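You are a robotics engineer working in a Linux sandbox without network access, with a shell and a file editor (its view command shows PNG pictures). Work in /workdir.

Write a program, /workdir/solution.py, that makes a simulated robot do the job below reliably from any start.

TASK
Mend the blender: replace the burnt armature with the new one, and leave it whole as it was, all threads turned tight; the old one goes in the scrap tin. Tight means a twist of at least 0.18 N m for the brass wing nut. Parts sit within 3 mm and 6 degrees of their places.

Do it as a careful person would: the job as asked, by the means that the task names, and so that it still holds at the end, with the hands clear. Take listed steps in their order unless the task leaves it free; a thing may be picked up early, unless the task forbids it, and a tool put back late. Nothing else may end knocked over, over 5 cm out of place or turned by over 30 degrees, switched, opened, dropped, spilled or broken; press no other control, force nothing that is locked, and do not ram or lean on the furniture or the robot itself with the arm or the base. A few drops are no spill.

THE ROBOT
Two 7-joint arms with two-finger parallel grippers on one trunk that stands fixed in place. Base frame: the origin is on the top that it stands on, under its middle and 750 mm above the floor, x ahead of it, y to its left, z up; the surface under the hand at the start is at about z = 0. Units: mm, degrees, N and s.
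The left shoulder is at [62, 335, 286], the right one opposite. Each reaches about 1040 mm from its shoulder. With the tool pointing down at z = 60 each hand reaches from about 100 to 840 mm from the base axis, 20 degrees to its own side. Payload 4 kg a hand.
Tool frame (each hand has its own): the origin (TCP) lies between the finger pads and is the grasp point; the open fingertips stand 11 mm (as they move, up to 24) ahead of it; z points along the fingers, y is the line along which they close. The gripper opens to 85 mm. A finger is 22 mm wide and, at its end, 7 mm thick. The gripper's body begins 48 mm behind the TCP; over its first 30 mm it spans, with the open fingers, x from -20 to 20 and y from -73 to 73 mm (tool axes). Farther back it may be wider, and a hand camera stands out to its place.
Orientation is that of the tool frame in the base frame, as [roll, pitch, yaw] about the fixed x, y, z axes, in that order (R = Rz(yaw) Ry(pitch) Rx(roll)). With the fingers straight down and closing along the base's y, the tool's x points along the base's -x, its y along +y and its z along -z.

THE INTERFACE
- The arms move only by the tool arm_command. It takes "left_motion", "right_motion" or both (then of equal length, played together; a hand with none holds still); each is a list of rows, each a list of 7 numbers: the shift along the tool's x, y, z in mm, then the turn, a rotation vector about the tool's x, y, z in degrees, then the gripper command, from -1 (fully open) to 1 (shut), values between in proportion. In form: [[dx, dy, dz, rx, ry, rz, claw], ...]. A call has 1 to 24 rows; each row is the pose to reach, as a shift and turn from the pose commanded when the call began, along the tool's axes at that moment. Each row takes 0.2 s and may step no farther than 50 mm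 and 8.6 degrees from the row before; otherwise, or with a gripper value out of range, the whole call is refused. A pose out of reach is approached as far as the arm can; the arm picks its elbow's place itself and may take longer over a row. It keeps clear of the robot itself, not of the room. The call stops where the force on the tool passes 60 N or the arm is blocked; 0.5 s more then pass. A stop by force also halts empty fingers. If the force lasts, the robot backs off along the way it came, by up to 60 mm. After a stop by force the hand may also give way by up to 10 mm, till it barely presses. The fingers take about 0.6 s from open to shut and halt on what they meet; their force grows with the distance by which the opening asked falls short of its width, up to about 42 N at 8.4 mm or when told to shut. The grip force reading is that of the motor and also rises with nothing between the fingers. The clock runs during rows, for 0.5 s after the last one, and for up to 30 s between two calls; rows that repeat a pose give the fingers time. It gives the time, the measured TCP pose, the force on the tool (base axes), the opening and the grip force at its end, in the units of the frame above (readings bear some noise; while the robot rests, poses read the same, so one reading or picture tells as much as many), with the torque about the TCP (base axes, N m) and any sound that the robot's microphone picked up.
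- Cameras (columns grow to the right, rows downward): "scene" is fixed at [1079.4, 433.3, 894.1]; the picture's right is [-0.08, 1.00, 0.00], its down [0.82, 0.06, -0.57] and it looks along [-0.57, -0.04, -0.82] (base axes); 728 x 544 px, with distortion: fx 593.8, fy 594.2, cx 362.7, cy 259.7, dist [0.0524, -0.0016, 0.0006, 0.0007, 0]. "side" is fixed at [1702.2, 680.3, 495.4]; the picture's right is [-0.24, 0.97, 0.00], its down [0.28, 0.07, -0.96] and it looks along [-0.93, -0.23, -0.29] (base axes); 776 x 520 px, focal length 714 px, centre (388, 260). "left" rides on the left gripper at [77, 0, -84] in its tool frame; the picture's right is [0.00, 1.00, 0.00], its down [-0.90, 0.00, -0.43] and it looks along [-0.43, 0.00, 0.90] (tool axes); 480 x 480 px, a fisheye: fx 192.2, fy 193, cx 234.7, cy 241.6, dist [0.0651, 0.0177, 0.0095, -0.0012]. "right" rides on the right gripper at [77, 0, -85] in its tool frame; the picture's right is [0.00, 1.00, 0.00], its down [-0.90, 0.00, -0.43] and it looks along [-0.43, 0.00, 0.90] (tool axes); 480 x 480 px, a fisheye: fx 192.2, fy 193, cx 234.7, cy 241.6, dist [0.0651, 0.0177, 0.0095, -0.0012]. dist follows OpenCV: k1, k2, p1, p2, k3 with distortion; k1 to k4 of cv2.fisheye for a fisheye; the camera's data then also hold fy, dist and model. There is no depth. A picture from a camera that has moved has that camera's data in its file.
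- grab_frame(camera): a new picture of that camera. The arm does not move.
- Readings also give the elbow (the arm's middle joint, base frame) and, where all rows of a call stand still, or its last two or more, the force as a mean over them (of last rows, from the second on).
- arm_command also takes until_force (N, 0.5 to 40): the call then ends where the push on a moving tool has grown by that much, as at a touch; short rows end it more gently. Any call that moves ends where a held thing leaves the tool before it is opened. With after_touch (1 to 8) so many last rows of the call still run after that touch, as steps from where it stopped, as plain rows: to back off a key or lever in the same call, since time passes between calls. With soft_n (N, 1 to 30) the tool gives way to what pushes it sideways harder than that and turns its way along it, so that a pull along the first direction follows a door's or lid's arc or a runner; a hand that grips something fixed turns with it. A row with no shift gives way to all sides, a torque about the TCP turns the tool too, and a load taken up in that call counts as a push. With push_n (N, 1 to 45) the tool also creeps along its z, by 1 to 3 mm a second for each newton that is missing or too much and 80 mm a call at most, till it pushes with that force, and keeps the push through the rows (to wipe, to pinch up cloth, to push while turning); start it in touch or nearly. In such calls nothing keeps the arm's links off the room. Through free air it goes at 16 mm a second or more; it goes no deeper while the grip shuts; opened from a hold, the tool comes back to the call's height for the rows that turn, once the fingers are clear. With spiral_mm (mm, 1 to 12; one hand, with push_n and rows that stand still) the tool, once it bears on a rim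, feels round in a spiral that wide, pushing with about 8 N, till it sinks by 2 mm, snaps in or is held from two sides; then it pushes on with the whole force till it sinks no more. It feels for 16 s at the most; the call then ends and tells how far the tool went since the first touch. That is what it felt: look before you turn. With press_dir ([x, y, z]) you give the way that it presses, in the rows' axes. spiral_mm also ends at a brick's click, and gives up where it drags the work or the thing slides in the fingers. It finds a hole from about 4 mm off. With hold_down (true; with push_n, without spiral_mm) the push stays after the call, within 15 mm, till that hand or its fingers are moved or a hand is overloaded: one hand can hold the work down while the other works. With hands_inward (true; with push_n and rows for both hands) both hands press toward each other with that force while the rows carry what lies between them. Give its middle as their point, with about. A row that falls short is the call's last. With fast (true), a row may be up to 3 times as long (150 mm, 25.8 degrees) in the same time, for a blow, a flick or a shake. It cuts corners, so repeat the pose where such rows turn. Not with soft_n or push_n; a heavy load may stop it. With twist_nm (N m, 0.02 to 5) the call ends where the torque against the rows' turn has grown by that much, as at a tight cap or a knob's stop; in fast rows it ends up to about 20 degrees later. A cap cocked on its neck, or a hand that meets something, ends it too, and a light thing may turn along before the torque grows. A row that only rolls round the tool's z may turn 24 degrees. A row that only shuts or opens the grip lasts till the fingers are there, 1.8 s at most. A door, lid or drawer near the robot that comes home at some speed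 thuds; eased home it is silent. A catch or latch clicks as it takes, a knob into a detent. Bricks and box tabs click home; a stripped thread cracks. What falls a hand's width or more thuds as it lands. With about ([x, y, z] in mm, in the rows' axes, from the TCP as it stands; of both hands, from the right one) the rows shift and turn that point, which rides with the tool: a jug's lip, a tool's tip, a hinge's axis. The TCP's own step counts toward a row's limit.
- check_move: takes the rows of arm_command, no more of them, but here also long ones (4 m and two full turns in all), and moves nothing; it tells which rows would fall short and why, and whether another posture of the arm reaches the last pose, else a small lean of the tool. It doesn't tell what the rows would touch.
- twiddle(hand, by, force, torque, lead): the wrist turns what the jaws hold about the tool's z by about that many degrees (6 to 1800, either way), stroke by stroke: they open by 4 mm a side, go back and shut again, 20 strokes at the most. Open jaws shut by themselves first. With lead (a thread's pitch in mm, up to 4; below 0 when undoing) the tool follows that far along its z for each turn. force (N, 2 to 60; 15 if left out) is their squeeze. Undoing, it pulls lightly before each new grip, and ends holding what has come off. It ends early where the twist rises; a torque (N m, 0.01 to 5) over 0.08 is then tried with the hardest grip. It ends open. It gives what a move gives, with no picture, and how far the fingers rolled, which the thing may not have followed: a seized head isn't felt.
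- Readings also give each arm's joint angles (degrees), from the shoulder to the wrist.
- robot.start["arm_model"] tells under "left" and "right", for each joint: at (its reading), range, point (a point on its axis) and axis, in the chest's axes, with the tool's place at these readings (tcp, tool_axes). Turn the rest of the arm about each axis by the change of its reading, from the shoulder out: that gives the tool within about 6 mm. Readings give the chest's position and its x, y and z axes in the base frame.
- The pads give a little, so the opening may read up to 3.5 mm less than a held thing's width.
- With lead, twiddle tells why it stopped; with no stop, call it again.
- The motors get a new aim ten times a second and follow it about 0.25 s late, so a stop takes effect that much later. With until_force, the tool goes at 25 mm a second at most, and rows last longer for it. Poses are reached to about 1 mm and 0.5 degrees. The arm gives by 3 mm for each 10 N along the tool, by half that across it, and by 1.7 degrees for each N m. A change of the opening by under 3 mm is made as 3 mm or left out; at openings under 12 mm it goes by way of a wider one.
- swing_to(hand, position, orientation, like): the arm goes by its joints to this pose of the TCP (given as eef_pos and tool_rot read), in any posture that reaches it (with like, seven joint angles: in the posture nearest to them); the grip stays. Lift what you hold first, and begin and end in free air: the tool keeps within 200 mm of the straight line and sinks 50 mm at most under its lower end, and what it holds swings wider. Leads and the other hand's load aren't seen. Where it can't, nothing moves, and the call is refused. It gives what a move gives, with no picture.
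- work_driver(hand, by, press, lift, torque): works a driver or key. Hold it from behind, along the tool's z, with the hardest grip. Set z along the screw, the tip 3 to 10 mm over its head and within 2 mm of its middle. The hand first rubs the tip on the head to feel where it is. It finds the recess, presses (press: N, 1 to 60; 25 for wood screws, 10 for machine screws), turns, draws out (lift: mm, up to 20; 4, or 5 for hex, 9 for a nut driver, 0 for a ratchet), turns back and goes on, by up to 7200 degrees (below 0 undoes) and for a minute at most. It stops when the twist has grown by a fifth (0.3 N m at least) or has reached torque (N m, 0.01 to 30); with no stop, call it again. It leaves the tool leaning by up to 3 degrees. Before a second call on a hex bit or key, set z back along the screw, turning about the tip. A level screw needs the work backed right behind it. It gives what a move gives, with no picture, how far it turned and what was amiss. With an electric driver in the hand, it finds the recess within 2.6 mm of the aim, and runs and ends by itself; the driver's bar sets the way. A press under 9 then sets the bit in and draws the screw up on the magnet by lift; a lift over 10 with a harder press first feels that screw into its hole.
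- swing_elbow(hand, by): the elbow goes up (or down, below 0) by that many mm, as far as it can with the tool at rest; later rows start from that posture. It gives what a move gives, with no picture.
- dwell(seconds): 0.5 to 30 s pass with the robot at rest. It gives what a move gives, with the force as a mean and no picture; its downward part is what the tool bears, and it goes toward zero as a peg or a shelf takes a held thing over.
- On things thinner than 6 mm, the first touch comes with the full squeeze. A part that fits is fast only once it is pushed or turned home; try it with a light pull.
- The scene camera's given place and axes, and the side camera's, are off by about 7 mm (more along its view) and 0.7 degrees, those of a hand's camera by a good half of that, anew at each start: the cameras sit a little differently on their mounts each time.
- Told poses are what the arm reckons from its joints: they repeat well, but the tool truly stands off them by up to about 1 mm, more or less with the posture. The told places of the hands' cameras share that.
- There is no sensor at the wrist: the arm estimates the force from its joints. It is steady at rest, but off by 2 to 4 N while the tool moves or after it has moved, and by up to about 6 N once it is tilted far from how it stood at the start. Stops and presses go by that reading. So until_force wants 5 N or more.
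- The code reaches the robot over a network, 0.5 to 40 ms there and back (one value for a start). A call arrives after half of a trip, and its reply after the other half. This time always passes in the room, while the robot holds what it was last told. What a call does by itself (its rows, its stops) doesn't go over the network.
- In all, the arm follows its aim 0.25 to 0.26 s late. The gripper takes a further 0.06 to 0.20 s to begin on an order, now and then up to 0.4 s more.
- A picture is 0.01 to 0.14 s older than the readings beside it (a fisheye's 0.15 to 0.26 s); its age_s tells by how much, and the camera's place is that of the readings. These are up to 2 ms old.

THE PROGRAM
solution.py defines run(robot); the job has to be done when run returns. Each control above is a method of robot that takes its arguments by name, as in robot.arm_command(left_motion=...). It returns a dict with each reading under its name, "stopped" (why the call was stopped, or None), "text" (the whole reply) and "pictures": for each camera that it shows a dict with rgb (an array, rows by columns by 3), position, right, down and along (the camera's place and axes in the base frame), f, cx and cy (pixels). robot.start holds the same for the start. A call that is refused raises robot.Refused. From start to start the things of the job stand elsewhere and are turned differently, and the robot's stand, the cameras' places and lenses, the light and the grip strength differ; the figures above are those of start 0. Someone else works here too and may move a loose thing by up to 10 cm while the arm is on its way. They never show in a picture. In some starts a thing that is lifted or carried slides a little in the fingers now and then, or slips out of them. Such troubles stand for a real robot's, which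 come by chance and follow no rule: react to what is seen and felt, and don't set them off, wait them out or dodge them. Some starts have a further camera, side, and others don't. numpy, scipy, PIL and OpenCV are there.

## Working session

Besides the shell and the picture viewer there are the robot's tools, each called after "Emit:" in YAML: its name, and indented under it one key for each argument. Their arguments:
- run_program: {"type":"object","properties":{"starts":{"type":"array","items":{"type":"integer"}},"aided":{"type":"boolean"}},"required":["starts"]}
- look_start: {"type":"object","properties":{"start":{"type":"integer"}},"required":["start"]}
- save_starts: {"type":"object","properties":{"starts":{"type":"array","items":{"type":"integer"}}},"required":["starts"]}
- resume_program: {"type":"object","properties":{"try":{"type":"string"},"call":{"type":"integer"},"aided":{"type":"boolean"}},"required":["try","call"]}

Start 0 reads:
t: 0.0
left_eef_pos: [408.2, 475.2, 337.3]
left_tool_rot: [-180.0, 0.0, -180.0]
left_ft_force: [0.0, 0.0, 0.1]
left_wrist_torque: [-0.02, 0.01, 0.01]
left_opening: 85.2
left_grasp_force: 0.1
left_joint angles: [25.6, 13.2, 61.4, 92.2, -11.7, 81.5, -143.1]
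left_elbow: [154.8, 294.1, 694.0]
right_eef_pos: [369.1, 72.0, 385.6]
right_tool_rot: [-180.0, 0.0, -180.0]
right_ft_force: [-0.2, -0.1, 0.1]
right_wrist_torque: [0.02, -0.01, -0.02]
right_opening: 85.2
right_grasp_force: 0.0
right_joint angles: [52.3, 27.6, 0.1, 55.9, 0.0, 96.6, 127.7]
right_elbow: [182.9, -179.0, 659.1]
chest position: [-0.2, -0.1, 285.9]
chest axes: [[1.0, 0.0, 0.0], [0.0, 1.0, 0.0], [0.0, 0.0, 1.0]]
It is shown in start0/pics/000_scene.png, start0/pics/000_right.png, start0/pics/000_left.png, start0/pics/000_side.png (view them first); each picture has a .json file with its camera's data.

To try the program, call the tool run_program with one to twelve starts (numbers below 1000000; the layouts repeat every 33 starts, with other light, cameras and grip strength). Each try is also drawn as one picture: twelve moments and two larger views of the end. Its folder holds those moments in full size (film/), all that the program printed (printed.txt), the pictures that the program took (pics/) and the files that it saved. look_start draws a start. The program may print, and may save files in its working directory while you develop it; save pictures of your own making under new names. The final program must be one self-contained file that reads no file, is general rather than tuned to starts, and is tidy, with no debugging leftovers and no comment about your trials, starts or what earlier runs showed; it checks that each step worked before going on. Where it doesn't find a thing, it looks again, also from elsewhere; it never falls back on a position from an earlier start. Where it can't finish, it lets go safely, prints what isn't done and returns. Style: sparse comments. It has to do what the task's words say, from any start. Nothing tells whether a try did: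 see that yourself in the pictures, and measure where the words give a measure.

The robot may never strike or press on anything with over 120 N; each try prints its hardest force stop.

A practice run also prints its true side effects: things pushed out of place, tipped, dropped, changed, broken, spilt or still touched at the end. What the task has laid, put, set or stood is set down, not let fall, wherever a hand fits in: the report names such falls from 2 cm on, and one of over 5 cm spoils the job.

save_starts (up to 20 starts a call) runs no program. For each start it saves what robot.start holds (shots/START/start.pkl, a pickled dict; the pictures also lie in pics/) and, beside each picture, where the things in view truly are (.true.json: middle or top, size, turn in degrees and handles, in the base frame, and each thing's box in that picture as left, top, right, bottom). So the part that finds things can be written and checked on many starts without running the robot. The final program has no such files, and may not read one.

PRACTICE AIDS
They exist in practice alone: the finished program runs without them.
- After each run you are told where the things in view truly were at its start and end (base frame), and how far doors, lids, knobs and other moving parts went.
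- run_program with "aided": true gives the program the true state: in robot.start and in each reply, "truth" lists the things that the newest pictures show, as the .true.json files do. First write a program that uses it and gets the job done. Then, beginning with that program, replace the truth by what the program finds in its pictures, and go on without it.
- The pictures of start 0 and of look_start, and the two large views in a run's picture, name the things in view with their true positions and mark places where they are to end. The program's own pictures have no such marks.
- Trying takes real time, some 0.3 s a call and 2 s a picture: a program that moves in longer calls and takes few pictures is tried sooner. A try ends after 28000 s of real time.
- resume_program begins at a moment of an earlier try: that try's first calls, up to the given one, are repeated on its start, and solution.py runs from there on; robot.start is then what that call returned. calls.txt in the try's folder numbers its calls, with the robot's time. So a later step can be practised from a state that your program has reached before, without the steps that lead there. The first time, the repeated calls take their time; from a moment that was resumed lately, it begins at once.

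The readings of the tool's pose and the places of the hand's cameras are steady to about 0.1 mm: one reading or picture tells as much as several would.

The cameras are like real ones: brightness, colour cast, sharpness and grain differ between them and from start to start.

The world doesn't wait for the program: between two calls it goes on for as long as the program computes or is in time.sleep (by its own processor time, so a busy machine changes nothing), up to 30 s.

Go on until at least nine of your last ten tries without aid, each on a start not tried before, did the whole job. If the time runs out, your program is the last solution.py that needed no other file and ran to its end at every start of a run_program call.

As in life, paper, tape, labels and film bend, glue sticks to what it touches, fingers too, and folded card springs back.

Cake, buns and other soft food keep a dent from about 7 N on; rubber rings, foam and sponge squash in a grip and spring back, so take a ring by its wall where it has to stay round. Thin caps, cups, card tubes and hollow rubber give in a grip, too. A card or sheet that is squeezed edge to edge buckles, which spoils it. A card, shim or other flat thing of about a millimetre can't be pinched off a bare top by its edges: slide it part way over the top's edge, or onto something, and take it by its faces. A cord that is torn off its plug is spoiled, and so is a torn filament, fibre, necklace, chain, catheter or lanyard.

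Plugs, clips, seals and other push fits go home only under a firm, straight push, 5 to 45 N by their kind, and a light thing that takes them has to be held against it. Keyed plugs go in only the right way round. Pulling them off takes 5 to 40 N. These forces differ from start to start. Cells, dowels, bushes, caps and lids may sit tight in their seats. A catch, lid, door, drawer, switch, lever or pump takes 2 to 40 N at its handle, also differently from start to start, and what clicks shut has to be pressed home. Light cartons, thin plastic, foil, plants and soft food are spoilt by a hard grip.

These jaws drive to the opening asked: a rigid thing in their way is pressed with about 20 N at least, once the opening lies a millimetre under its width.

```bash
cd /workdir; ls -laR . | head -50; cat start0/pics/*.json; nproc; python3 -c "import cv2, numpy, scipy; print(cv2.__version__, numpy.__version__, scipy.__version__)"
```

```text
.:
total 16
drwxr-xr-x  4 agent agent 4096 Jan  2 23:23 .
drwxr-xr-x 22 root  root  4096 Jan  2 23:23 ..
drwxr-xr-x  2 agent agent 4096 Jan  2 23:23 pics
drwxr-xr-x  3 agent agent 4096 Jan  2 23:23 start0

./pics:
total 8
drwxr-xr-x 2 agent agent 4096 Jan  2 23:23 .
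drwxr-xr-x 4 agent agent 4096 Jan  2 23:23 ..

./start0:
total 12
drwxr-xr-x 3 agent agent 4096 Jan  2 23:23 .
drwxr-xr-x 4 agent agent 4096 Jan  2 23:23 ..
drwxr-xr-x 2 agent agent 4096 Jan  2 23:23 pics

./start0/pics:
total 1852
drwxr-xr-x 2 agent agent   4096 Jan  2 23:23 .
drwxr-xr-x 3 agent agent   4096 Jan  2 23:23 ..
-rw-r--r-- 1 agent agent    267 Jan  1  1970 000_left.json
-rw-r--r-- 1 agent agent 337723 Jan  1  1970 000_left.png
-rw-r--r-- 1 agent agent    266 Jan  1  1970 000_right.json
-rw-r--r-- 1 agent agent 333981 Jan  1  1970 000_right.png
-rw-r--r-- 1 agent agent    272 Jan  1  1970 000_scene.json
-rw-r--r-- 1 agent agent 650095 Jan  1  1970 000_scene.png
-rw-r--r-- 1 agent agent    194 Jan  1  1970 000_side.json
-rw-r--r-- 1 agent agent 541985 Jan  1  1970 000_side.png
{"position": [331.8, 475.5, 421.9], "right": [0.0003, 1.0, 0.0016], "down": [0.9026, -0.001, 0.4305], "along": [0.4306, 0.0013, -0.9026], "f": 192.2, "cx": 234.7, "cy": 241.6, "fy": 193.0, "dist": [0.0651, 0.0177, 0.0095, -0.0012], "model": "fisheye", "age_s": 0.215}{"position": [291.5, 73.2, 469.5], "right": [-0.0004, 1.0, 0.0015], "down": [0.903, -0.0003, 0.4296], "along": [0.4296, 0.0015, -0.903], "f": 192.2, "cx": 234.7, "cy": 241.6, "fy": 193.0, "dist": [0.0651, 0.0177, 0.0095, -0.0012], "model": "fisheye", "age_s": 0.219}{"position": [1079.4, 433.3, 894.1], "right": [-0.0767, 0.9971, 0.0], "down": [0.8165, 0.0628, -0.574], "along": [-0.5723, -0.044, -0.8189], "f": 593.8, "cx": 362.7, "cy": 259.7, "fy": 594.2, "dist": [0.0524, -0.0016, 0.0006, 0.0007, 0], "model": "radial", "age_s": 0.072}{"position": [1702.2, 680.3, 495.4], "right": [-0.2413, 0.9705, 0.0], "down": [0.2776, 0.069, -0.9582], "along": [-0.9299, -0.2312, -0.286], "f": 714.3, "cx": 388.0, "cy": 260.0, "age_s": 0.087}2
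4.12.0 2.3.5 1.16.1
```

View /workdir/start0/pics/000_scene.png

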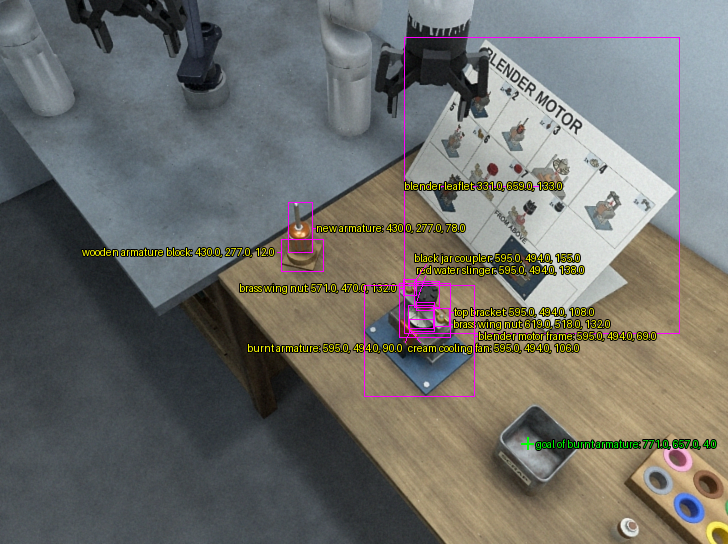

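View /workdir/start0/pics/000_right.png

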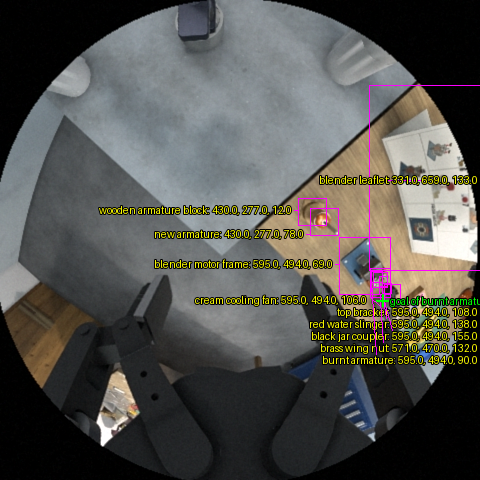

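View /workdir/start0/pics/000_left.png

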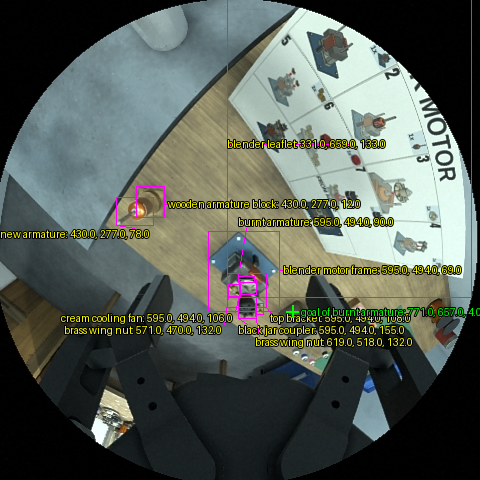

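View /workdir/start0/pics/000_side.png

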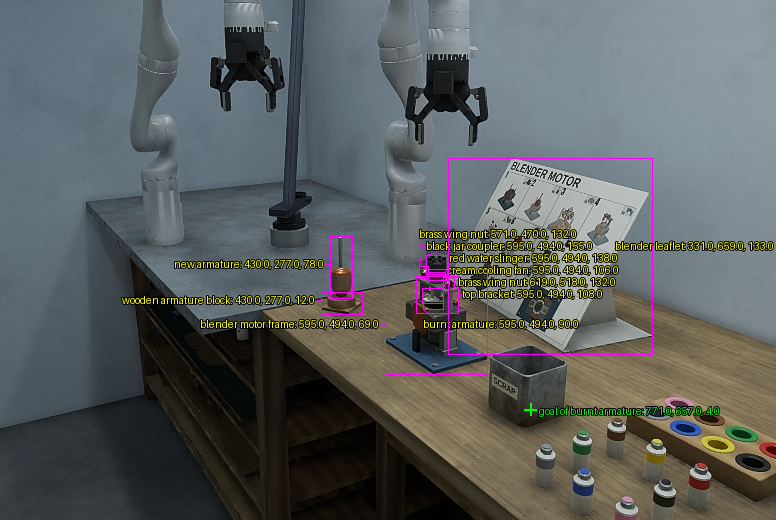

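Emit:
save_starts:
  starts: [0,1,2,3,4,5,6,7,8,9,10,11,12,13,14,15,16,17,18,19]

```text
shots/0: start.pkl, pics/000_scene.true.json, pics/000_right.true.json, pics/000_left.true.json, pics/000_side.true.json
shots/1: start.pkl, pics/000_scene.true.json, pics/000_right.true.json, pics/000_left.true.json, pics/000_side.true.json
shots/2: start.pkl, pics/000_scene.true.json, pics/000_right.true.json, pics/000_left.true.json, pics/000_side.true.json
shots/3: start.pkl, pics/000_scene.true.json, pics/000_right.true.json, pics/000_left.true.json, pics/000_side.true.json
shots/4: start.pkl, pics/000_scene.true.json, pics/000_right.true.json, pics/000_left.true.json, pics/000_side.true.json
shots/5: start.pkl, pics/000_scene.true.json, pics/000_right.true.json, pics/000_left.true.json, pics/000_side.true.json
shots/6: start.pkl, pics/000_scene.true.json, pics/000_right.true.json, pics/000_left.true.json, pics/000_side.true.json
shots/7: start.pkl, pics/000_scene.true.json, pics/000_right.true.json, pics/000_left.true.json, pics/000_side.true.json
shots/8: start.pkl, pics/000_scene.true.json, pics/000_right.true.json, pics/000_left.true.json, pics/000_side.true.json
shots/9: start.pkl, pics/000_scene.true.json, pics/000_right.true.json, pics/000_left.true.json, pics/000_side.true.json
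shots/10: start.pkl, pics/000_scene.true.json, pics/000_right.true.json, pics/000_left.true.json, pics/000_side.true.json
shots/11: start.pkl, pics/000_scene.true.json, pics/000_right.true.json, pics/000_left.true.json, pics/000_side.true.json
shots/12: start.pkl, pics/000_scene.true.json, pics/000_right.true.json, pics/000_left.true.json, pics/000_side.true.json
shots/13: start.pkl, pics/000_scene.true.json, pics/000_right.true.json, pics/000_left.true.json, pics/000_side.true.json
shots/14: start.pkl, pics/000_scene.true.json, pics/000_right.true.json, pics/000_left.true.json, pics/000_side.true.json
shots/15: start.pkl, pics/000_scene.true.json, pics/000_right.true.json, pics/000_left.true.json, pics/000_side.true.json
shots/16: start.pkl, pics/000_scene.true.json, pics/000_right.true.json, pics/000_left.true.json, pics/000_side.true.json
shots/17: start.pkl, pics/000_scene.true.json, pics/000_right.true.json, pics/000_left.true.json, pics/000_side.true.json
shots/18: start.pkl, pics/000_scene.true.json, pics/000_right.true.json, pics/000_left.true.json, pics/000_side.true.json
shots/19: start.pkl, pics/000_scene.true.json, pics/000_right.true.json, pics/000_left.true.json, pics/000_side.true.json
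```

Emit:
save_starts:
  starts: [20,21,22,23,24,25,26,27,28,29,30,31,32]

```text
shots/20: start.pkl, pics/000_scene.true.json, pics/000_right.true.json, pics/000_left.true.json, pics/000_side.true.json
shots/21: start.pkl, pics/000_scene.true.json, pics/000_right.true.json, pics/000_left.true.json, pics/000_side.true.json
shots/22: start.pkl, pics/000_scene.true.json, pics/000_right.true.json, pics/000_left.true.json, pics/000_side.true.json
shots/23: start.pkl, pics/000_scene.true.json, pics/000_right.true.json, pics/000_left.true.json, pics/000_side.true.json
shots/24: start.pkl, pics/000_scene.true.json, pics/000_right.true.json, pics/000_left.true.json, pics/000_side.true.json
shots/25: start.pkl, pics/000_scene.true.json, pics/000_right.true.json, pics/000_left.true.json, pics/000_side.true.json
shots/26: start.pkl, pics/000_scene.true.json, pics/000_right.true.json, pics/000_left.true.json, pics/000_side.true.json
shots/27: start.pkl, pics/000_scene.true.json, pics/000_right.true.json, pics/000_left.true.json, pics/000_side.true.json
shots/28: start.pkl, pics/000_scene.true.json, pics/000_right.true.json, pics/000_left.true.json, pics/000_side.true.json
shots/29: start.pkl, pics/000_scene.true.json, pics/000_right.true.json, pics/000_left.true.json, pics/000_side.true.json
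shots/30: start.pkl, pics/000_scene.true.json, pics/000_right.true.json, pics/000_left.true.json, pics/000_side.true.json
shots/31: start.pkl, pics/000_scene.true.json, pics/000_right.true.json, pics/000_left.true.json, pics/000_side.true.json
shots/32: start.pkl, pics/000_scene.true.json, pics/000_right.true.json, pics/000_left.true.json, pics/000_side.true.json
```

```bash
cd /workdir; ls shots/0 shots/0/pics; cat shots/0/pics/000_scene.true.json; python3 -c "
import pickle
d=pickle.load(open('shots/0/start.pkl','rb'))
for k,v in d.items():
    if k=='pictures':
        for c,p in v.items(): print(c,{a:(b if a!='rgb' else b.shape) for a,b in p.items()})
    else: print(k,v)
"
```

```text
shots/0:
pics
start.pkl

shots/0/pics:
000_left.json
000_left.png
000_left.true.json
000_right.json
000_right.png
000_right.true.json
000_scene.json
000_scene.png
000_scene.true.json
000_side.json
000_side.png
000_side.true.json
{"time_s": 0.0, "things": [{"name": "new armature", "centre": [430.0, 277.0, 78.0], "size": [41.0, 41.0, 136.0], "yaw": 80.0, "tilt": 0, "foot_top_z": [10.0, 146.0], "box": [288, 202, 312, 252]}, {"name": "cream cooling fan", "centre": [595.0, 494.0, 106.0], "size": [47.0, 47.0, 19.0], "yaw": 45.0, "tilt": 0, "foot_top_z": [96.0, 115.0], "box": [408, 305, 433, 328]}, {"name": "top bracket", "centre": [595.0, 494.0, 108.0], "size": [86.0, 26.0, 49.0], "yaw": 45.0, "tilt": 0, "foot_top_z": [84.0, 133.0], "box": [399, 283, 450, 337]}, {"name": "red water slinger", "centre": [595.0, 494.0, 138.0], "size": [28.0, 28.0, 10.0], "yaw": 45.0, "tilt": 0, "foot_top_z": [133.0, 143.0], "box": [416, 302, 434, 310]}, {"name": "black jar coupler", "centre": [595.0, 494.0, 155.0], "size": [33.0, 33.0, 24.0], "yaw": 45.0, "tilt": 0, "foot_top_z": [143.0, 167.0], "box": [414,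 281, 439, 307]}, {"name": "brass wing nut", "centre": [571.0, 470.0, 132.0], "size": [29.0, 14.0, 16.0], "yaw": 45.0, "tilt": 0, "foot_top_z": [124.0, 139.0], "box": [403, 279, 416, 295]}, {"name": "brass wing nut", "centre": [619.0, 518.0, 132.0], "size": [29.0, 14.0, 16.0], "yaw": 45.0, "tilt": 0, "foot_top_z": [124.0, 139.0], "box": [434, 308, 449, 326]}, {"name": "burnt armature", "centre": [595.0, 494.0, 90.0], "size": [41.0, 41.0, 136.0], "yaw": 45.0, "tilt": 0, "foot_top_z": [22.0, 158.0], "box": [409, 319, 434, 331]}, {"name": "mixer tray", "top": [771.0, 657.0, 4.0], "size": [76.0, 76.0], "yaw": 45.0}, {"name": "blender leaflet", "centre": [331.0, 659.0, 133.0], "size": [420.0, 193.0, 265.0], "yaw": 37.0, "tilt": 0, "foot_top_z": [0.0, 265.0], "box": [404, 37, 679, 333]}, {"name": "blender motor frame", "centre": [595.0, 494.0, 69.0], "size": [150.0, 110.0, 137.0], "yaw": 45.0, "tilt": 0, "foot_top_z": [0.0, 137.0], "box": [364, 285, 474, 396]}, {"name": "wooden armature block", "centre": [430.0, 277.0, 12.0], "size": [60.0, 60.0, 24.0], "yaw": 80.0, "tilt": 0, "foot_top_z": [0.0, 24.0], "box": [281, 239, 323, 271]}]}stopped None
text t: 0.0
left_eef_pos: [408.2, 475.2, 337.3]
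left_tool_rot: [-180.0, 0.0, -180.0]
left_ft_force: [0.0, 0.0, 0.1]
left_wrist_torque: [-0.02, 0.01, 0.01]
left_opening: 85.2
left_grasp_force: 0.1
left_joint angles: [25.6, 13.2, 61.4, 92.2, -11.7, 81.5, -143.1]
left_elbow: [154.8, 294.1, 694.0]
right_eef_pos: [369.1, 72.0, 385.6]
right_tool_rot: [-180.0, 0.0, -180.0]
right_ft_force: [-0.2, -0.1, 0.1]
right_wrist_torque: [0.02, -0.01, -0.02]
right_opening: 85.2
right_grasp_force: 0.0
right_joint angles: [52.3, 27.6, 0.1, 55.9, 0.0, 96.6, 127.7]
right_elbow: [182.9, -179.0, 659.1]
chest position: [-0.2, -0.1, 285.9]
chest axes: [[1.0, 0.0, 0.0], [0.0, 1.0, 0.0], [0.0, 0.0, 1.0]]
t 0.0
left_eef_pos [408.2, 475.2, 337.3]
left_tool_rot [-180.0, 0.0, -180.0]
left_ft_force [0.0, 0.0, 0.1]
left_wrist_torque [-0.02, 0.01, 0.01]
left_opening 85.2
left_grasp_force 0.1
left_joint angles [25.6, 13.2, 61.4, 92.2, -11.7, 81.5, -143.1]
left_elbow [154.8, 294.1, 694.0]
right_eef_pos [369.1, 72.0, 385.6]
right_tool_rot [-180.0, 0.0, -180.0]
right_ft_force [-0.2, -0.1, 0.1]
right_wrist_torque [0.02, -0.01, -0.02]
right_opening 85.2
right_grasp_force 0.0
right_joint angles [52.3, 27.6, 0.1, 55.9, 0.0, 96.6, 127.7]
right_elbow [182.9, -179.0, 659.1]
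chest position [-0.2, -0.1, 285.9]
chest axes [[1.0, 0.0, 0.0], [0.0, 1.0, 0.0], [0.0, 0.0, 1.0]]
scene {'position': array([1079.4,  433.3,  894.1]), 'right': array([-0.0767,  0.9971,  0.    ]), 'down': array([ 0.8165,  0.0628, -0.574 ]), 'along': array([-0.5723, -0.044 , -0.8189]), 'f': 593.8, 'cx': 362.7, 'cy': 259.7, 'fy': 594.2, 'dist': array([ 0.0524, -0.0016,  0.0006,  0.0007,  0.    ]), 'model': 'radial', 'age_s': 0.072, 'rgb': (544, 728, 3)}
right {'position': array([291.5,  73.2, 469.5]), 'right': array([-4.0e-04,  1.0e+00,  1.5e-03]), 'down': array([ 9.030e-01, -3.000e-04,  4.296e-01]), 'along': array([ 0.4296,  0.0015, -0.903 ]), 'f': 192.2, 'cx': 234.7, 'cy': 241.6, 'fy': 193.0, 'dist': array([ 0.0651,  0.0177,  0.0095, -0.0012]), 'model': 'fisheye', 'age_s': 0.219, 'rgb': (480, 480, 3)}
left {'position': array([331.8, 475.5, 421.9]), 'right': array([3.0e-04, 1.0e+00, 1.6e-03]), 'down': array([ 0.9026, -0.001 ,  0.4305]), 'along': array([ 0.4306,  0.0013, -0.9026]), 'f': 192.2, 'cx': 234.7, 'cy': 241.6, 'fy': 193.0, 'dist': array([ 0.0651,  0.0177,  0.0095, -0.0012]), 'model': 'fisheye', 'age_s': 0.215, 'rgb': (480, 480, 3)}
side {'position': array([1702.2,  680.3,  495.4]), 'right': array([-0.2413,  0.9705,  0.    ]), 'down': array([ 0.2776,  0.069 , -0.9582]), 'along': array([-0.9299, -0.2312, -0.286 ]), 'f': 714.3, 'cx': 388.0, 'cy': 260.0, 'age_s': 0.087, 'rgb': (520, 776, 3)}
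arm_model {'left': {'at': [25.59, 13.21, 61.38, 92.19, -11.7, 81.52, -143.1], 'range': [[-175.0, 175.0], [-126.0, 126.0], [-175.0, 175.0], [2.0, 145.0], [-175.0, 175.0], [-117.0, 117.0], [-175.0, 175.0]], 'point': [[60.0, 330.0, -128.3], [62.3, 334.8, 0.0], [108.4, 319.8, 204.8], [155.4, 294.0, 408.4], [323.9, 412.6, 376.6], [407.8, 475.3, 361.0], [408.1, 475.3, 193.6]], 'axis': [[0.0, 0.0, -1.0], [0.432, 0.9019, 0.0], [0.2061, -0.0987, 0.9735], [-0.5638, 0.8012, 0.2006], [0.7913, 0.5936, -0.1465], [-0.6001, 0.7999, 0.0], [0.0007, 0.0005, -1.0]], 'slides': [False, False, False, False, False, False, False], 'tcp': [408.2, 475.3, 51.5], 'tool_axes': [[-1.0, 0.0004, -0.0007], [0.0004, 1.0, 0.0005], [0.0007, 0.0005, -1.0]]}, 'right': {'at': [52.32, 27.56, 0.05, 55.86, -0.04, 96.56, 127.74], 'range': [[-175.0, 175.0], [-126.0, 126.0], [-175.0, 175.0], [2.0, 145.0], [-175.0, 175.0], [-117.0, 117.0], [-175.0, 175.0]], 'point': [[60.0, -330.0, -128.3], [64.3, -333.3, 0.0], [128.8, -260.1, 186.5], [183.2, -179.2, 373.1], [304.9, -11.5, 396.9], [369.1, 71.8, 409.1], [369.0, 72.0, 241.6]], 'axis': [[0.0, 0.0, 1.0], [-0.7914, 0.6112, 0.0], [-0.2828, -0.3662, -0.8865], [-0.791, 0.6119, -0.0004], [-0.6078, -0.7858, -0.1146], [-0.791, 0.6118, 0.0003], [0.0001, -0.0004, 1.0]], 'slides': [False, False, False, False, False, False, False], 'tcp': [369.0, 72.0, 99.6], 'tool_axes': [[-1.0, -0.0003, 0.0001], [-0.0003, 1.0, 0.0004], [-0.0001, 0.0004, -1.0]]}}
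```

```bash
cd /workdir; python3 -c "
import pickle,json
for s in range(33):
    d=pickle.load(open(f'shots/{s}/start.pkl','rb'))
    T={}
    for c in d['pictures']:
        for t in json.load(open(f'shots/{s}/pics/000_{c}.true.json'))['things']:
            T.setdefault(t['name'],t)
    f=lambda n:(T[n].get('centre',T[n].get('top')),T[n]['yaw']) if n in T else None
    print(s,list(d['pictures']),'L',d['left_eef_pos'],'R',d['right_eef_pos'],'chest',d['chest position'],'cam',d['pictures']['scene']['position'], d['pictures']['scene']['rgb'].shape)
    print('    frame',f('blender motor frame'),'new',f('new armature'),'tin',f('mixer tray'),'leaf',f('blender leaflet'), len(T))
    print('   ',[ (n,t['size']) for n,t in T.items() if s<3 or n not in ['new armature','cream cooling fan','top bracket','red water slinger','black jar coupler','brass wing nut','burnt armature','mixer tray','blender leaflet','blender motor frame','wooden armature block']])
"
python3 -c "
from PIL import Image
for k in range(4):
    im=Image.new('RGB',(728*3,544*3))
    for i in range(9):
        s=k*9+i
        if s>32: break
        im.paste(Image.open(f'shots/{s}/pics/000_scene.png'),((i%3)*728,(i//3)*544))
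    im.save(f'pics/m{k}.png')
"
```

```text
0 ['scene', 'right', 'left', 'side'] L [408.2, 475.2, 337.3] R [369.1, 72.0, 385.6] chest [-0.2, -0.1, 285.9] cam [1079.4  433.3  894.1] (544, 728, 3)
    frame ([595.0, 494.0, 69.0], 45.0) new ([430.0, 277.0, 78.0], 80.0) tin ([771.0, 657.0, 4.0], 45.0) leaf ([331.0, 659.0, 133.0], 37.0) 11
    [('new armature', [41.0, 41.0, 136.0]), ('cream cooling fan', [47.0, 47.0, 19.0]), ('top bracket', [86.0, 26.0, 49.0]), ('red water slinger', [28.0, 28.0, 10.0]), ('black jar coupler', [33.0, 33.0, 24.0]), ('brass wing nut', [29.0, 14.0, 16.0]), ('burnt armature', [41.0, 41.0, 136.0]), ('mixer tray', [76.0, 76.0]), ('blender leaflet', [420.0, 193.0, 265.0]), ('blender motor frame', [150.0, 110.0, 137.0]), ('wooden armature block', [60.0, 60.0, 24.0])]
1 ['scene', 'right', 'left', 'side'] L [174.2, 657.5, 412.7] R [376.1, 9.2, 328.7] chest [-0.1, 0.1, 285.7] cam [1488.7  487.1 1534.4] (544, 728, 3)
    frame None new ([322.0, 375.0, 78.0], 33.0) tin ([771.0, 657.0, 4.0], 45.0) leaf ([417.0, 726.0, 133.0], 42.0) 9
    [('new armature', [41.0, 41.0, 136.0]), ('cream cooling fan', [47.0, 47.0, 19.0]), ('top bracket', [86.0, 26.0, 49.0]), ('red water slinger', [28.0, 28.0, 10.0]), ('black jar coupler', [33.0, 33.0, 24.0]), ('brass wing nut', [29.0, 14.0, 16.0]), ('burnt armature', [41.0, 41.0, 136.0]), ('mixer tray', [76.0, 76.0]), ('blender leaflet', [420.0, 193.0, 265.0])]
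2 ['scene', 'right', 'left', 'side'] L [352.7, 474.2, 362.8] R [376.5, 5.5, 293.8] chest [-0.2, 0.0, 285.9] cam [1281.9  586.9  800.1] (544, 728, 3)
    frame ([595.0, 494.0, 69.0], 45.0) new ([550.0, 286.0, 78.0], 78.0) tin ([771.0, 657.0, 4.0], 45.0) leaf ([440.0, 801.0, 133.0], 58.0) 11
    [('new armature', [41.0, 41.0, 136.0]), ('cream cooling fan', [47.0, 47.0, 19.0]), ('top bracket', [86.0, 26.0, 49.0]), ('red water slinger', [28.0, 28.0, 10.0]), ('black jar coupler', [33.0, 33.0, 24.0]), ('brass wing nut', [29.0, 14.0, 16.0]), ('burnt armature', [41.0, 41.0, 136.0]), ('mixer tray', [76.0, 76.0]), ('blender motor frame', [150.0, 110.0, 137.0]), ('wooden armature block', [60.0, 60.0, 24.0]), ('blender leaflet', [420.0, 193.0, 265.0])]
3 ['scene', 'right', 'left', 'side'] L [371.2, 506.1, 382.5] R [376.3, 4.0, 293.8] chest [0.0, 0.1, 285.7] cam [1283.4  449.8 1184.1] (544, 728, 3)
    frame ([595.0, 494.0, 69.0], 45.0) new ([417.0, 331.0, 78.0], 9.0) tin ([771.0, 657.0, 4.0], 45.0) leaf ([426.0, 771.0, 133.0], 44.0) 11
    []
4 ['scene', 'right', 'left', 'side'] L [317.3, 492.7, 423.8] R [375.9, 4.5, 294.4] chest [0.0, -0.2, 285.7] cam [1944.5  446.6 1081.9] (544, 728, 3)
    frame None new ([455.0, 280.0, 78.0], 85.0) tin ([771.0, 657.0, 4.0], 45.0) leaf None 9
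    []
5 ['scene', 'right', 'left', 'side'] L [401.2, 608.1, 324.6] R [369.2, 71.5, 367.0] chest [-0.1, -0.1, 285.8] cam [1215.5  578.7  730.9] (544, 728, 3)
    frame ([595.0, 494.0, 69.0], 45.0) new ([370.0, 333.0, 78.0], 63.0) tin ([771.0, 657.0, 4.0], 45.0) leaf ([434.0, 728.0, 133.0], 46.0) 11
    []
6 ['scene', 'right', 'left', 'side'] L [401.8, 519.4, 346.7] R [369.9, 69.6, 363.5] chest [-0.1, -0.0, 285.8] cam [1085.6  730.9  848.5] (544, 728, 3)
    frame ([595.0, 494.0, 69.0], 45.0) new ([464.0, 343.0, 78.0], 74.0) tin ([771.0, 657.0, 4.0], 45.0) leaf ([368.0, 605.0, 133.0], 59.0) 11
    []
7 ['scene', 'right', 'left', 'side'] L [408.5, 475.5, 397.1] R [368.9, 71.7, 364.8] chest [0.0, -0.2, 285.8] cam [ 906.   442.7 1005.5] (544, 728, 3)
    frame ([595.0, 494.0, 69.0], 45.0) new ([428.0, 310.0, 78.0], 58.0) tin ([771.0, 657.0, 4.0], 45.0) leaf ([437.0, 699.0, 133.0], 49.0) 11
    []
8 ['scene', 'right', 'left', 'side'] L [457.3, 570.4, 315.7] R [373.4, 44.9, 375.1] chest [0.1, 0.0, 285.7] cam [1192.5  359.9  786. ] (544, 728, 3)
    frame ([595.0, 494.0, 69.0], 45.0) new ([409.0, 376.0, 78.0], 58.0) tin ([771.0, 657.0, 4.0], 45.0) leaf ([456.0, 741.0, 133.0], 25.0) 12
    [('scrap tin', [82.0, 82.0, 80.0])]
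9 ['scene', 'right', 'left', 'side'] L [373.5, 442.1, 399.3] R [375.5, 27.5, 373.2] chest [0.1, 0.1, 285.8] cam [1602.1  543.   877.1] (544, 728, 3)
    frame ([595.0, 494.0, 69.0], 45.0) new ([459.0, 257.0, 78.0], 31.0) tin ([771.0, 657.0, 4.0], 45.0) leaf ([465.0, 698.0, 133.0], 55.0) 11
    []
10 ['scene', 'right', 'left', 'side'] L [375.8, 502.3, 323.7] R [372.1, 54.8, 294.1] chest [-0.2, 0.2, 285.8] cam [ 466.9 -373.6 1212.7] (544, 728, 3)
    frame ([595.0, 494.0, 69.0], 45.0) new ([471.0, 243.0, 78.0], 60.0) tin ([771.0, 657.0, 4.0], 45.0) leaf ([430.0, 780.0, 133.0], 52.0) 11
    []
11 ['scene', 'right', 'left', 'side'] L [355.6, 516.6, 354.3] R [376.2, 8.7, 381.2] chest [0.1, -0.0, 285.6] cam [1277.8  601.1  669.8] (544, 728, 3)
    frame ([595.0, 494.0, 69.0], 45.0) new ([414.0, 367.0, 78.0], 25.0) tin ([771.0, 657.0, 4.0], 45.0) leaf ([431.0, 683.0, 133.0], 49.0) 11
    []
12 ['scene', 'right', 'left', 'side'] L [410.6, 473.8, 413.0] R [376.4, 14.5, 294.3] chest [-0.1, 0.1, 285.7] cam [ 550.9   66.2 1026.6] (544, 728, 3)
    frame ([595.0, 494.0, 69.0], 45.0) new ([425.0, 360.0, 78.0], 69.0) tin ([771.0, 657.0, 4.0], 45.0) leaf ([434.0, 691.0, 133.0], 30.0) 11
    []
13 ['scene', 'right', 'left', 'side'] L [397.2, 584.4, 332.1] R [372.8, 52.1, 294.0] chest [-0.1, -0.1, 285.6] cam [1241.   537.7  753.8] (544, 728, 3)
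    frame ([595.0, 494.0, 69.0], 45.0) new ([464.0, 254.0, 78.0], 15.0) tin ([771.0, 657.0, 4.0], 45.0) leaf ([373.0, 747.0, 133.0], 55.0) 11
    []
14 ['scene', 'right', 'left', 'side'] L [388.7, 481.5, 317.4] R [374.0, 41.3, 344.2] chest [0.2, 0.0, 285.9] cam [1524.5  477.3  909.8] (544, 728, 3)
    frame ([595.0, 494.0, 69.0], 45.0) new ([410.0, 353.0, 78.0], 47.0) tin ([771.0, 657.0, 4.0], 45.0) leaf ([391.0, 791.0, 133.0], 34.0) 11
    []
15 ['scene', 'right', 'left', 'side'] L [430.3, 456.3, 341.1] R [373.5, 45.7, 293.8] chest [0.1, -0.0, 285.9] cam [1140.2  408.8  876.7] (544, 728, 3)
    frame ([595.0, 494.0, 69.0], 45.0) new ([400.0, 338.0, 78.0], 79.0) tin ([771.0, 657.0, 4.0], 45.0) leaf ([385.0, 612.0, 133.0], 45.0) 11
    []
16 ['scene', 'right', 'left', 'side'] L [350.3, 519.7, 370.7] R [375.2, 25.2, 292.9] chest [0.1, 0.1, 285.9] cam [ 635.2  145.8 1062.3] (544, 728, 3)
    frame ([595.0, 494.0, 69.0], 45.0) new ([471.0, 243.0, 78.0], 60.0) tin ([771.0, 657.0, 4.0], 45.0) leaf ([508.0, 728.0, 133.0], 31.0) 11
    []
17 ['scene', 'right', 'left', 'side'] L [422.2, 641.9, 333.3] R [372.3, 52.2, 331.4] chest [-0.0, -0.1, 285.9] cam [ 721.6  -47.9 1348. ] (544, 728, 3)
    frame ([595.0, 494.0, 69.0], 45.0) new ([563.0, 306.0, 78.0], 29.0) tin ([771.0, 657.0, 4.0], 45.0) leaf ([400.0, 659.0, 133.0], 34.0) 10
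    []
18 ['scene', 'right', 'left', 'side'] L [312.0, 444.9, 398.8] R [371.7, 58.3, 294.0] chest [-0.1, 0.0, 285.8] cam [ 820.4  222.5 1047. ] (544, 728, 3)
    frame None new ([508.0, 256.0, 78.0], 36.0) tin ([771.0, 657.0, 4.0], 45.0) leaf ([396.0, 671.0, 133.0], 50.0) 10
    []
19 ['scene', 'right', 'left', 'side'] L [390.4, 496.7, 343.1] R [375.7, 18.5, 350.0] chest [0.2, 0.1, 285.7] cam [ 558.3 -323.7  731.4] (544, 728, 3)
    frame ([595.0, 494.0, 69.0], 45.0) new ([438.0, 292.0, 78.0], 15.0) tin ([771.0, 657.0, 4.0], 45.0) leaf ([384.0, 742.0, 133.0], 53.0) 11
    []
20 ['scene', 'right', 'left', 'side'] L [396.7, 468.3, 365.8] R [376.2, 3.1, 386.4] chest [0.1, 0.2, 285.8] cam [ 780.  -238.1  832.3] (544, 728, 3)
    frame ([595.0, 494.0, 69.0], 45.0) new ([518.0, 237.0, 78.0], 41.0) tin ([771.0, 657.0, 4.0], 45.0) leaf ([337.0, 663.0, 133.0], 66.0) 11
    []
21 ['scene', 'right', 'left', 'side'] L [400.0, 482.6, 371.5] R [371.2, 61.0, 331.3] chest [-0.0, 0.1, 285.8] cam [1164.2  373.4  854.3] (544, 728, 3)
    frame ([595.0, 494.0, 69.0], 45.0) new ([408.0, 347.0, 78.0], 72.0) tin ([771.0, 657.0, 4.0], 45.0) leaf ([471.0, 657.0, 133.0], 42.0) 11
    []
22 ['scene', 'right', 'left', 'side'] L [398.8, 459.5, 396.1] R [372.8, 51.2, 294.3] chest [0.1, -0.1, 285.8] cam [1083.8  420.3  881.5] (544, 728, 3)
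    frame ([595.0, 494.0, 69.0], 45.0) new ([481.0, 320.0, 78.0], 38.0) tin ([771.0, 657.0, 4.0], 45.0) leaf ([398.0, 723.0, 133.0], 25.0) 11
    []
23 ['scene', 'right', 'left', 'side'] L [389.1, 443.4, 341.3] R [369.8, 66.3, 294.2] chest [0.1, -0.2, 285.9] cam [1166.3  341.   858.3] (544, 728, 3)
    frame ([595.0, 494.0, 69.0], 45.0) new ([562.0, 294.0, 78.0], 44.0) tin ([771.0, 657.0, 4.0], 45.0) leaf ([368.0, 714.0, 133.0], 43.0) 11
    []
24 ['scene', 'right', 'left', 'side'] L [397.5, 537.1, 391.1] R [376.0, 14.7, 294.0] chest [-0.1, -0.0, 286.0] cam [1449.6  549.5 1036.7] (544, 728, 3)
    frame ([595.0, 494.0, 69.0], 45.0) new ([327.0, 400.0, 78.0], 73.0) tin ([771.0, 657.0, 4.0], 45.0) leaf ([495.0, 697.0, 133.0], 47.0) 11
    []
25 ['scene', 'right', 'left', 'side'] L [421.9, 464.6, 373.2] R [373.4, 46.4, 318.9] chest [-0.1, 0.1, 285.9] cam [1125.5  261.2  823.3] (544, 728, 3)
    frame ([595.0, 494.0, 69.0], 45.0) new ([499.0, 313.0, 78.0], 16.0) tin ([771.0, 657.0, 4.0], 45.0) leaf None 10
    []
26 ['scene', 'right', 'left', 'side'] L [420.1, 465.3, 381.5] R [374.3, 36.1, 294.1] chest [0.1, -0.1, 285.8] cam [1207.3  371.9  833.9] (544, 728, 3)
    frame ([595.0, 494.0, 69.0], 45.0) new ([553.0, 302.0, 78.0], 42.0) tin ([771.0, 657.0, 4.0], 45.0) leaf ([378.0, 655.0, 133.0], 36.0) 11
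    []
27 ['scene', 'right', 'left', 'side'] L [367.7, 445.9, 392.4] R [376.2, 1.9, 328.1] chest [-0.1, 0.1, 285.8] cam [1287.8  477.2 1186.8] (544, 728, 3)
    frame ([595.0, 494.0, 69.0], 45.0) new ([372.0, 352.0, 78.0], 73.0) tin ([771.0, 657.0, 4.0], 45.0) leaf ([348.0, 661.0, 133.0], 44.0) 11
    []
28 ['scene', 'right', 'left', 'side'] L [412.0, 474.5, 386.2] R [370.8, 60.7, 355.4] chest [-0.0, 0.0, 285.8] cam [1362.7  722.5 1094.1] (544, 728, 3)
    frame ([595.0, 494.0, 69.0], 45.0) new ([471.0, 259.0, 78.0], 48.0) tin ([771.0, 657.0, 4.0], 45.0) leaf ([331.0, 674.0, 133.0], 57.0) 11
    []
29 ['scene', 'right', 'left', 'side'] L [381.2, 496.6, 336.7] R [376.4, 1.1, 388.9] chest [-0.2, -0.1, 285.8] cam [1313.8  550.4  645.2] (544, 728, 3)
    frame ([595.0, 494.0, 69.0], 45.0) new ([448.0, 354.0, 78.0], 32.0) tin ([771.0, 657.0, 4.0], 45.0) leaf ([449.0, 667.0, 133.0], 50.0) 11
    []
30 ['scene', 'right', 'left', 'side'] L [395.3, 612.5, 328.7] R [375.1, 29.4, 293.8] chest [-0.0, -0.0, 286.0] cam [1610.   856.3 1361.6] (544, 728, 3)
    frame ([595.0, 494.0, 69.0], 45.0) new ([437.0, 368.0, 78.0], 72.0) tin ([771.0, 657.0, 4.0], 45.0) leaf ([443.0, 661.0, 133.0], 51.0) 11
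    []
31 ['scene', 'right', 'left', 'side'] L [424.4, 461.9, 377.5] R [373.8, 40.4, 294.0] chest [0.1, 0.1, 285.8] cam [1231.6  409.3  789.5] (544, 728, 3)
    frame ([595.0, 494.0, 69.0], 45.0) new ([449.0, 346.0, 78.0], 29.0) tin ([771.0, 657.0, 4.0], 45.0) leaf ([509.0, 720.0, 133.0], 42.0) 11
    []
32 ['scene', 'right', 'left', 'side'] L [426.0, 485.1, 402.1] R [371.1, 59.6, 338.3] chest [-0.1, -0.0, 285.8] cam [1245.4  746.9  634.6] (544, 728, 3)
    frame ([595.0, 494.0, 69.0], 45.0) new ([489.0, 340.0, 78.0], 77.0) tin ([771.0, 657.0, 4.0], 45.0) leaf ([408.0, 699.0, 133.0], 54.0) 11
    []
```

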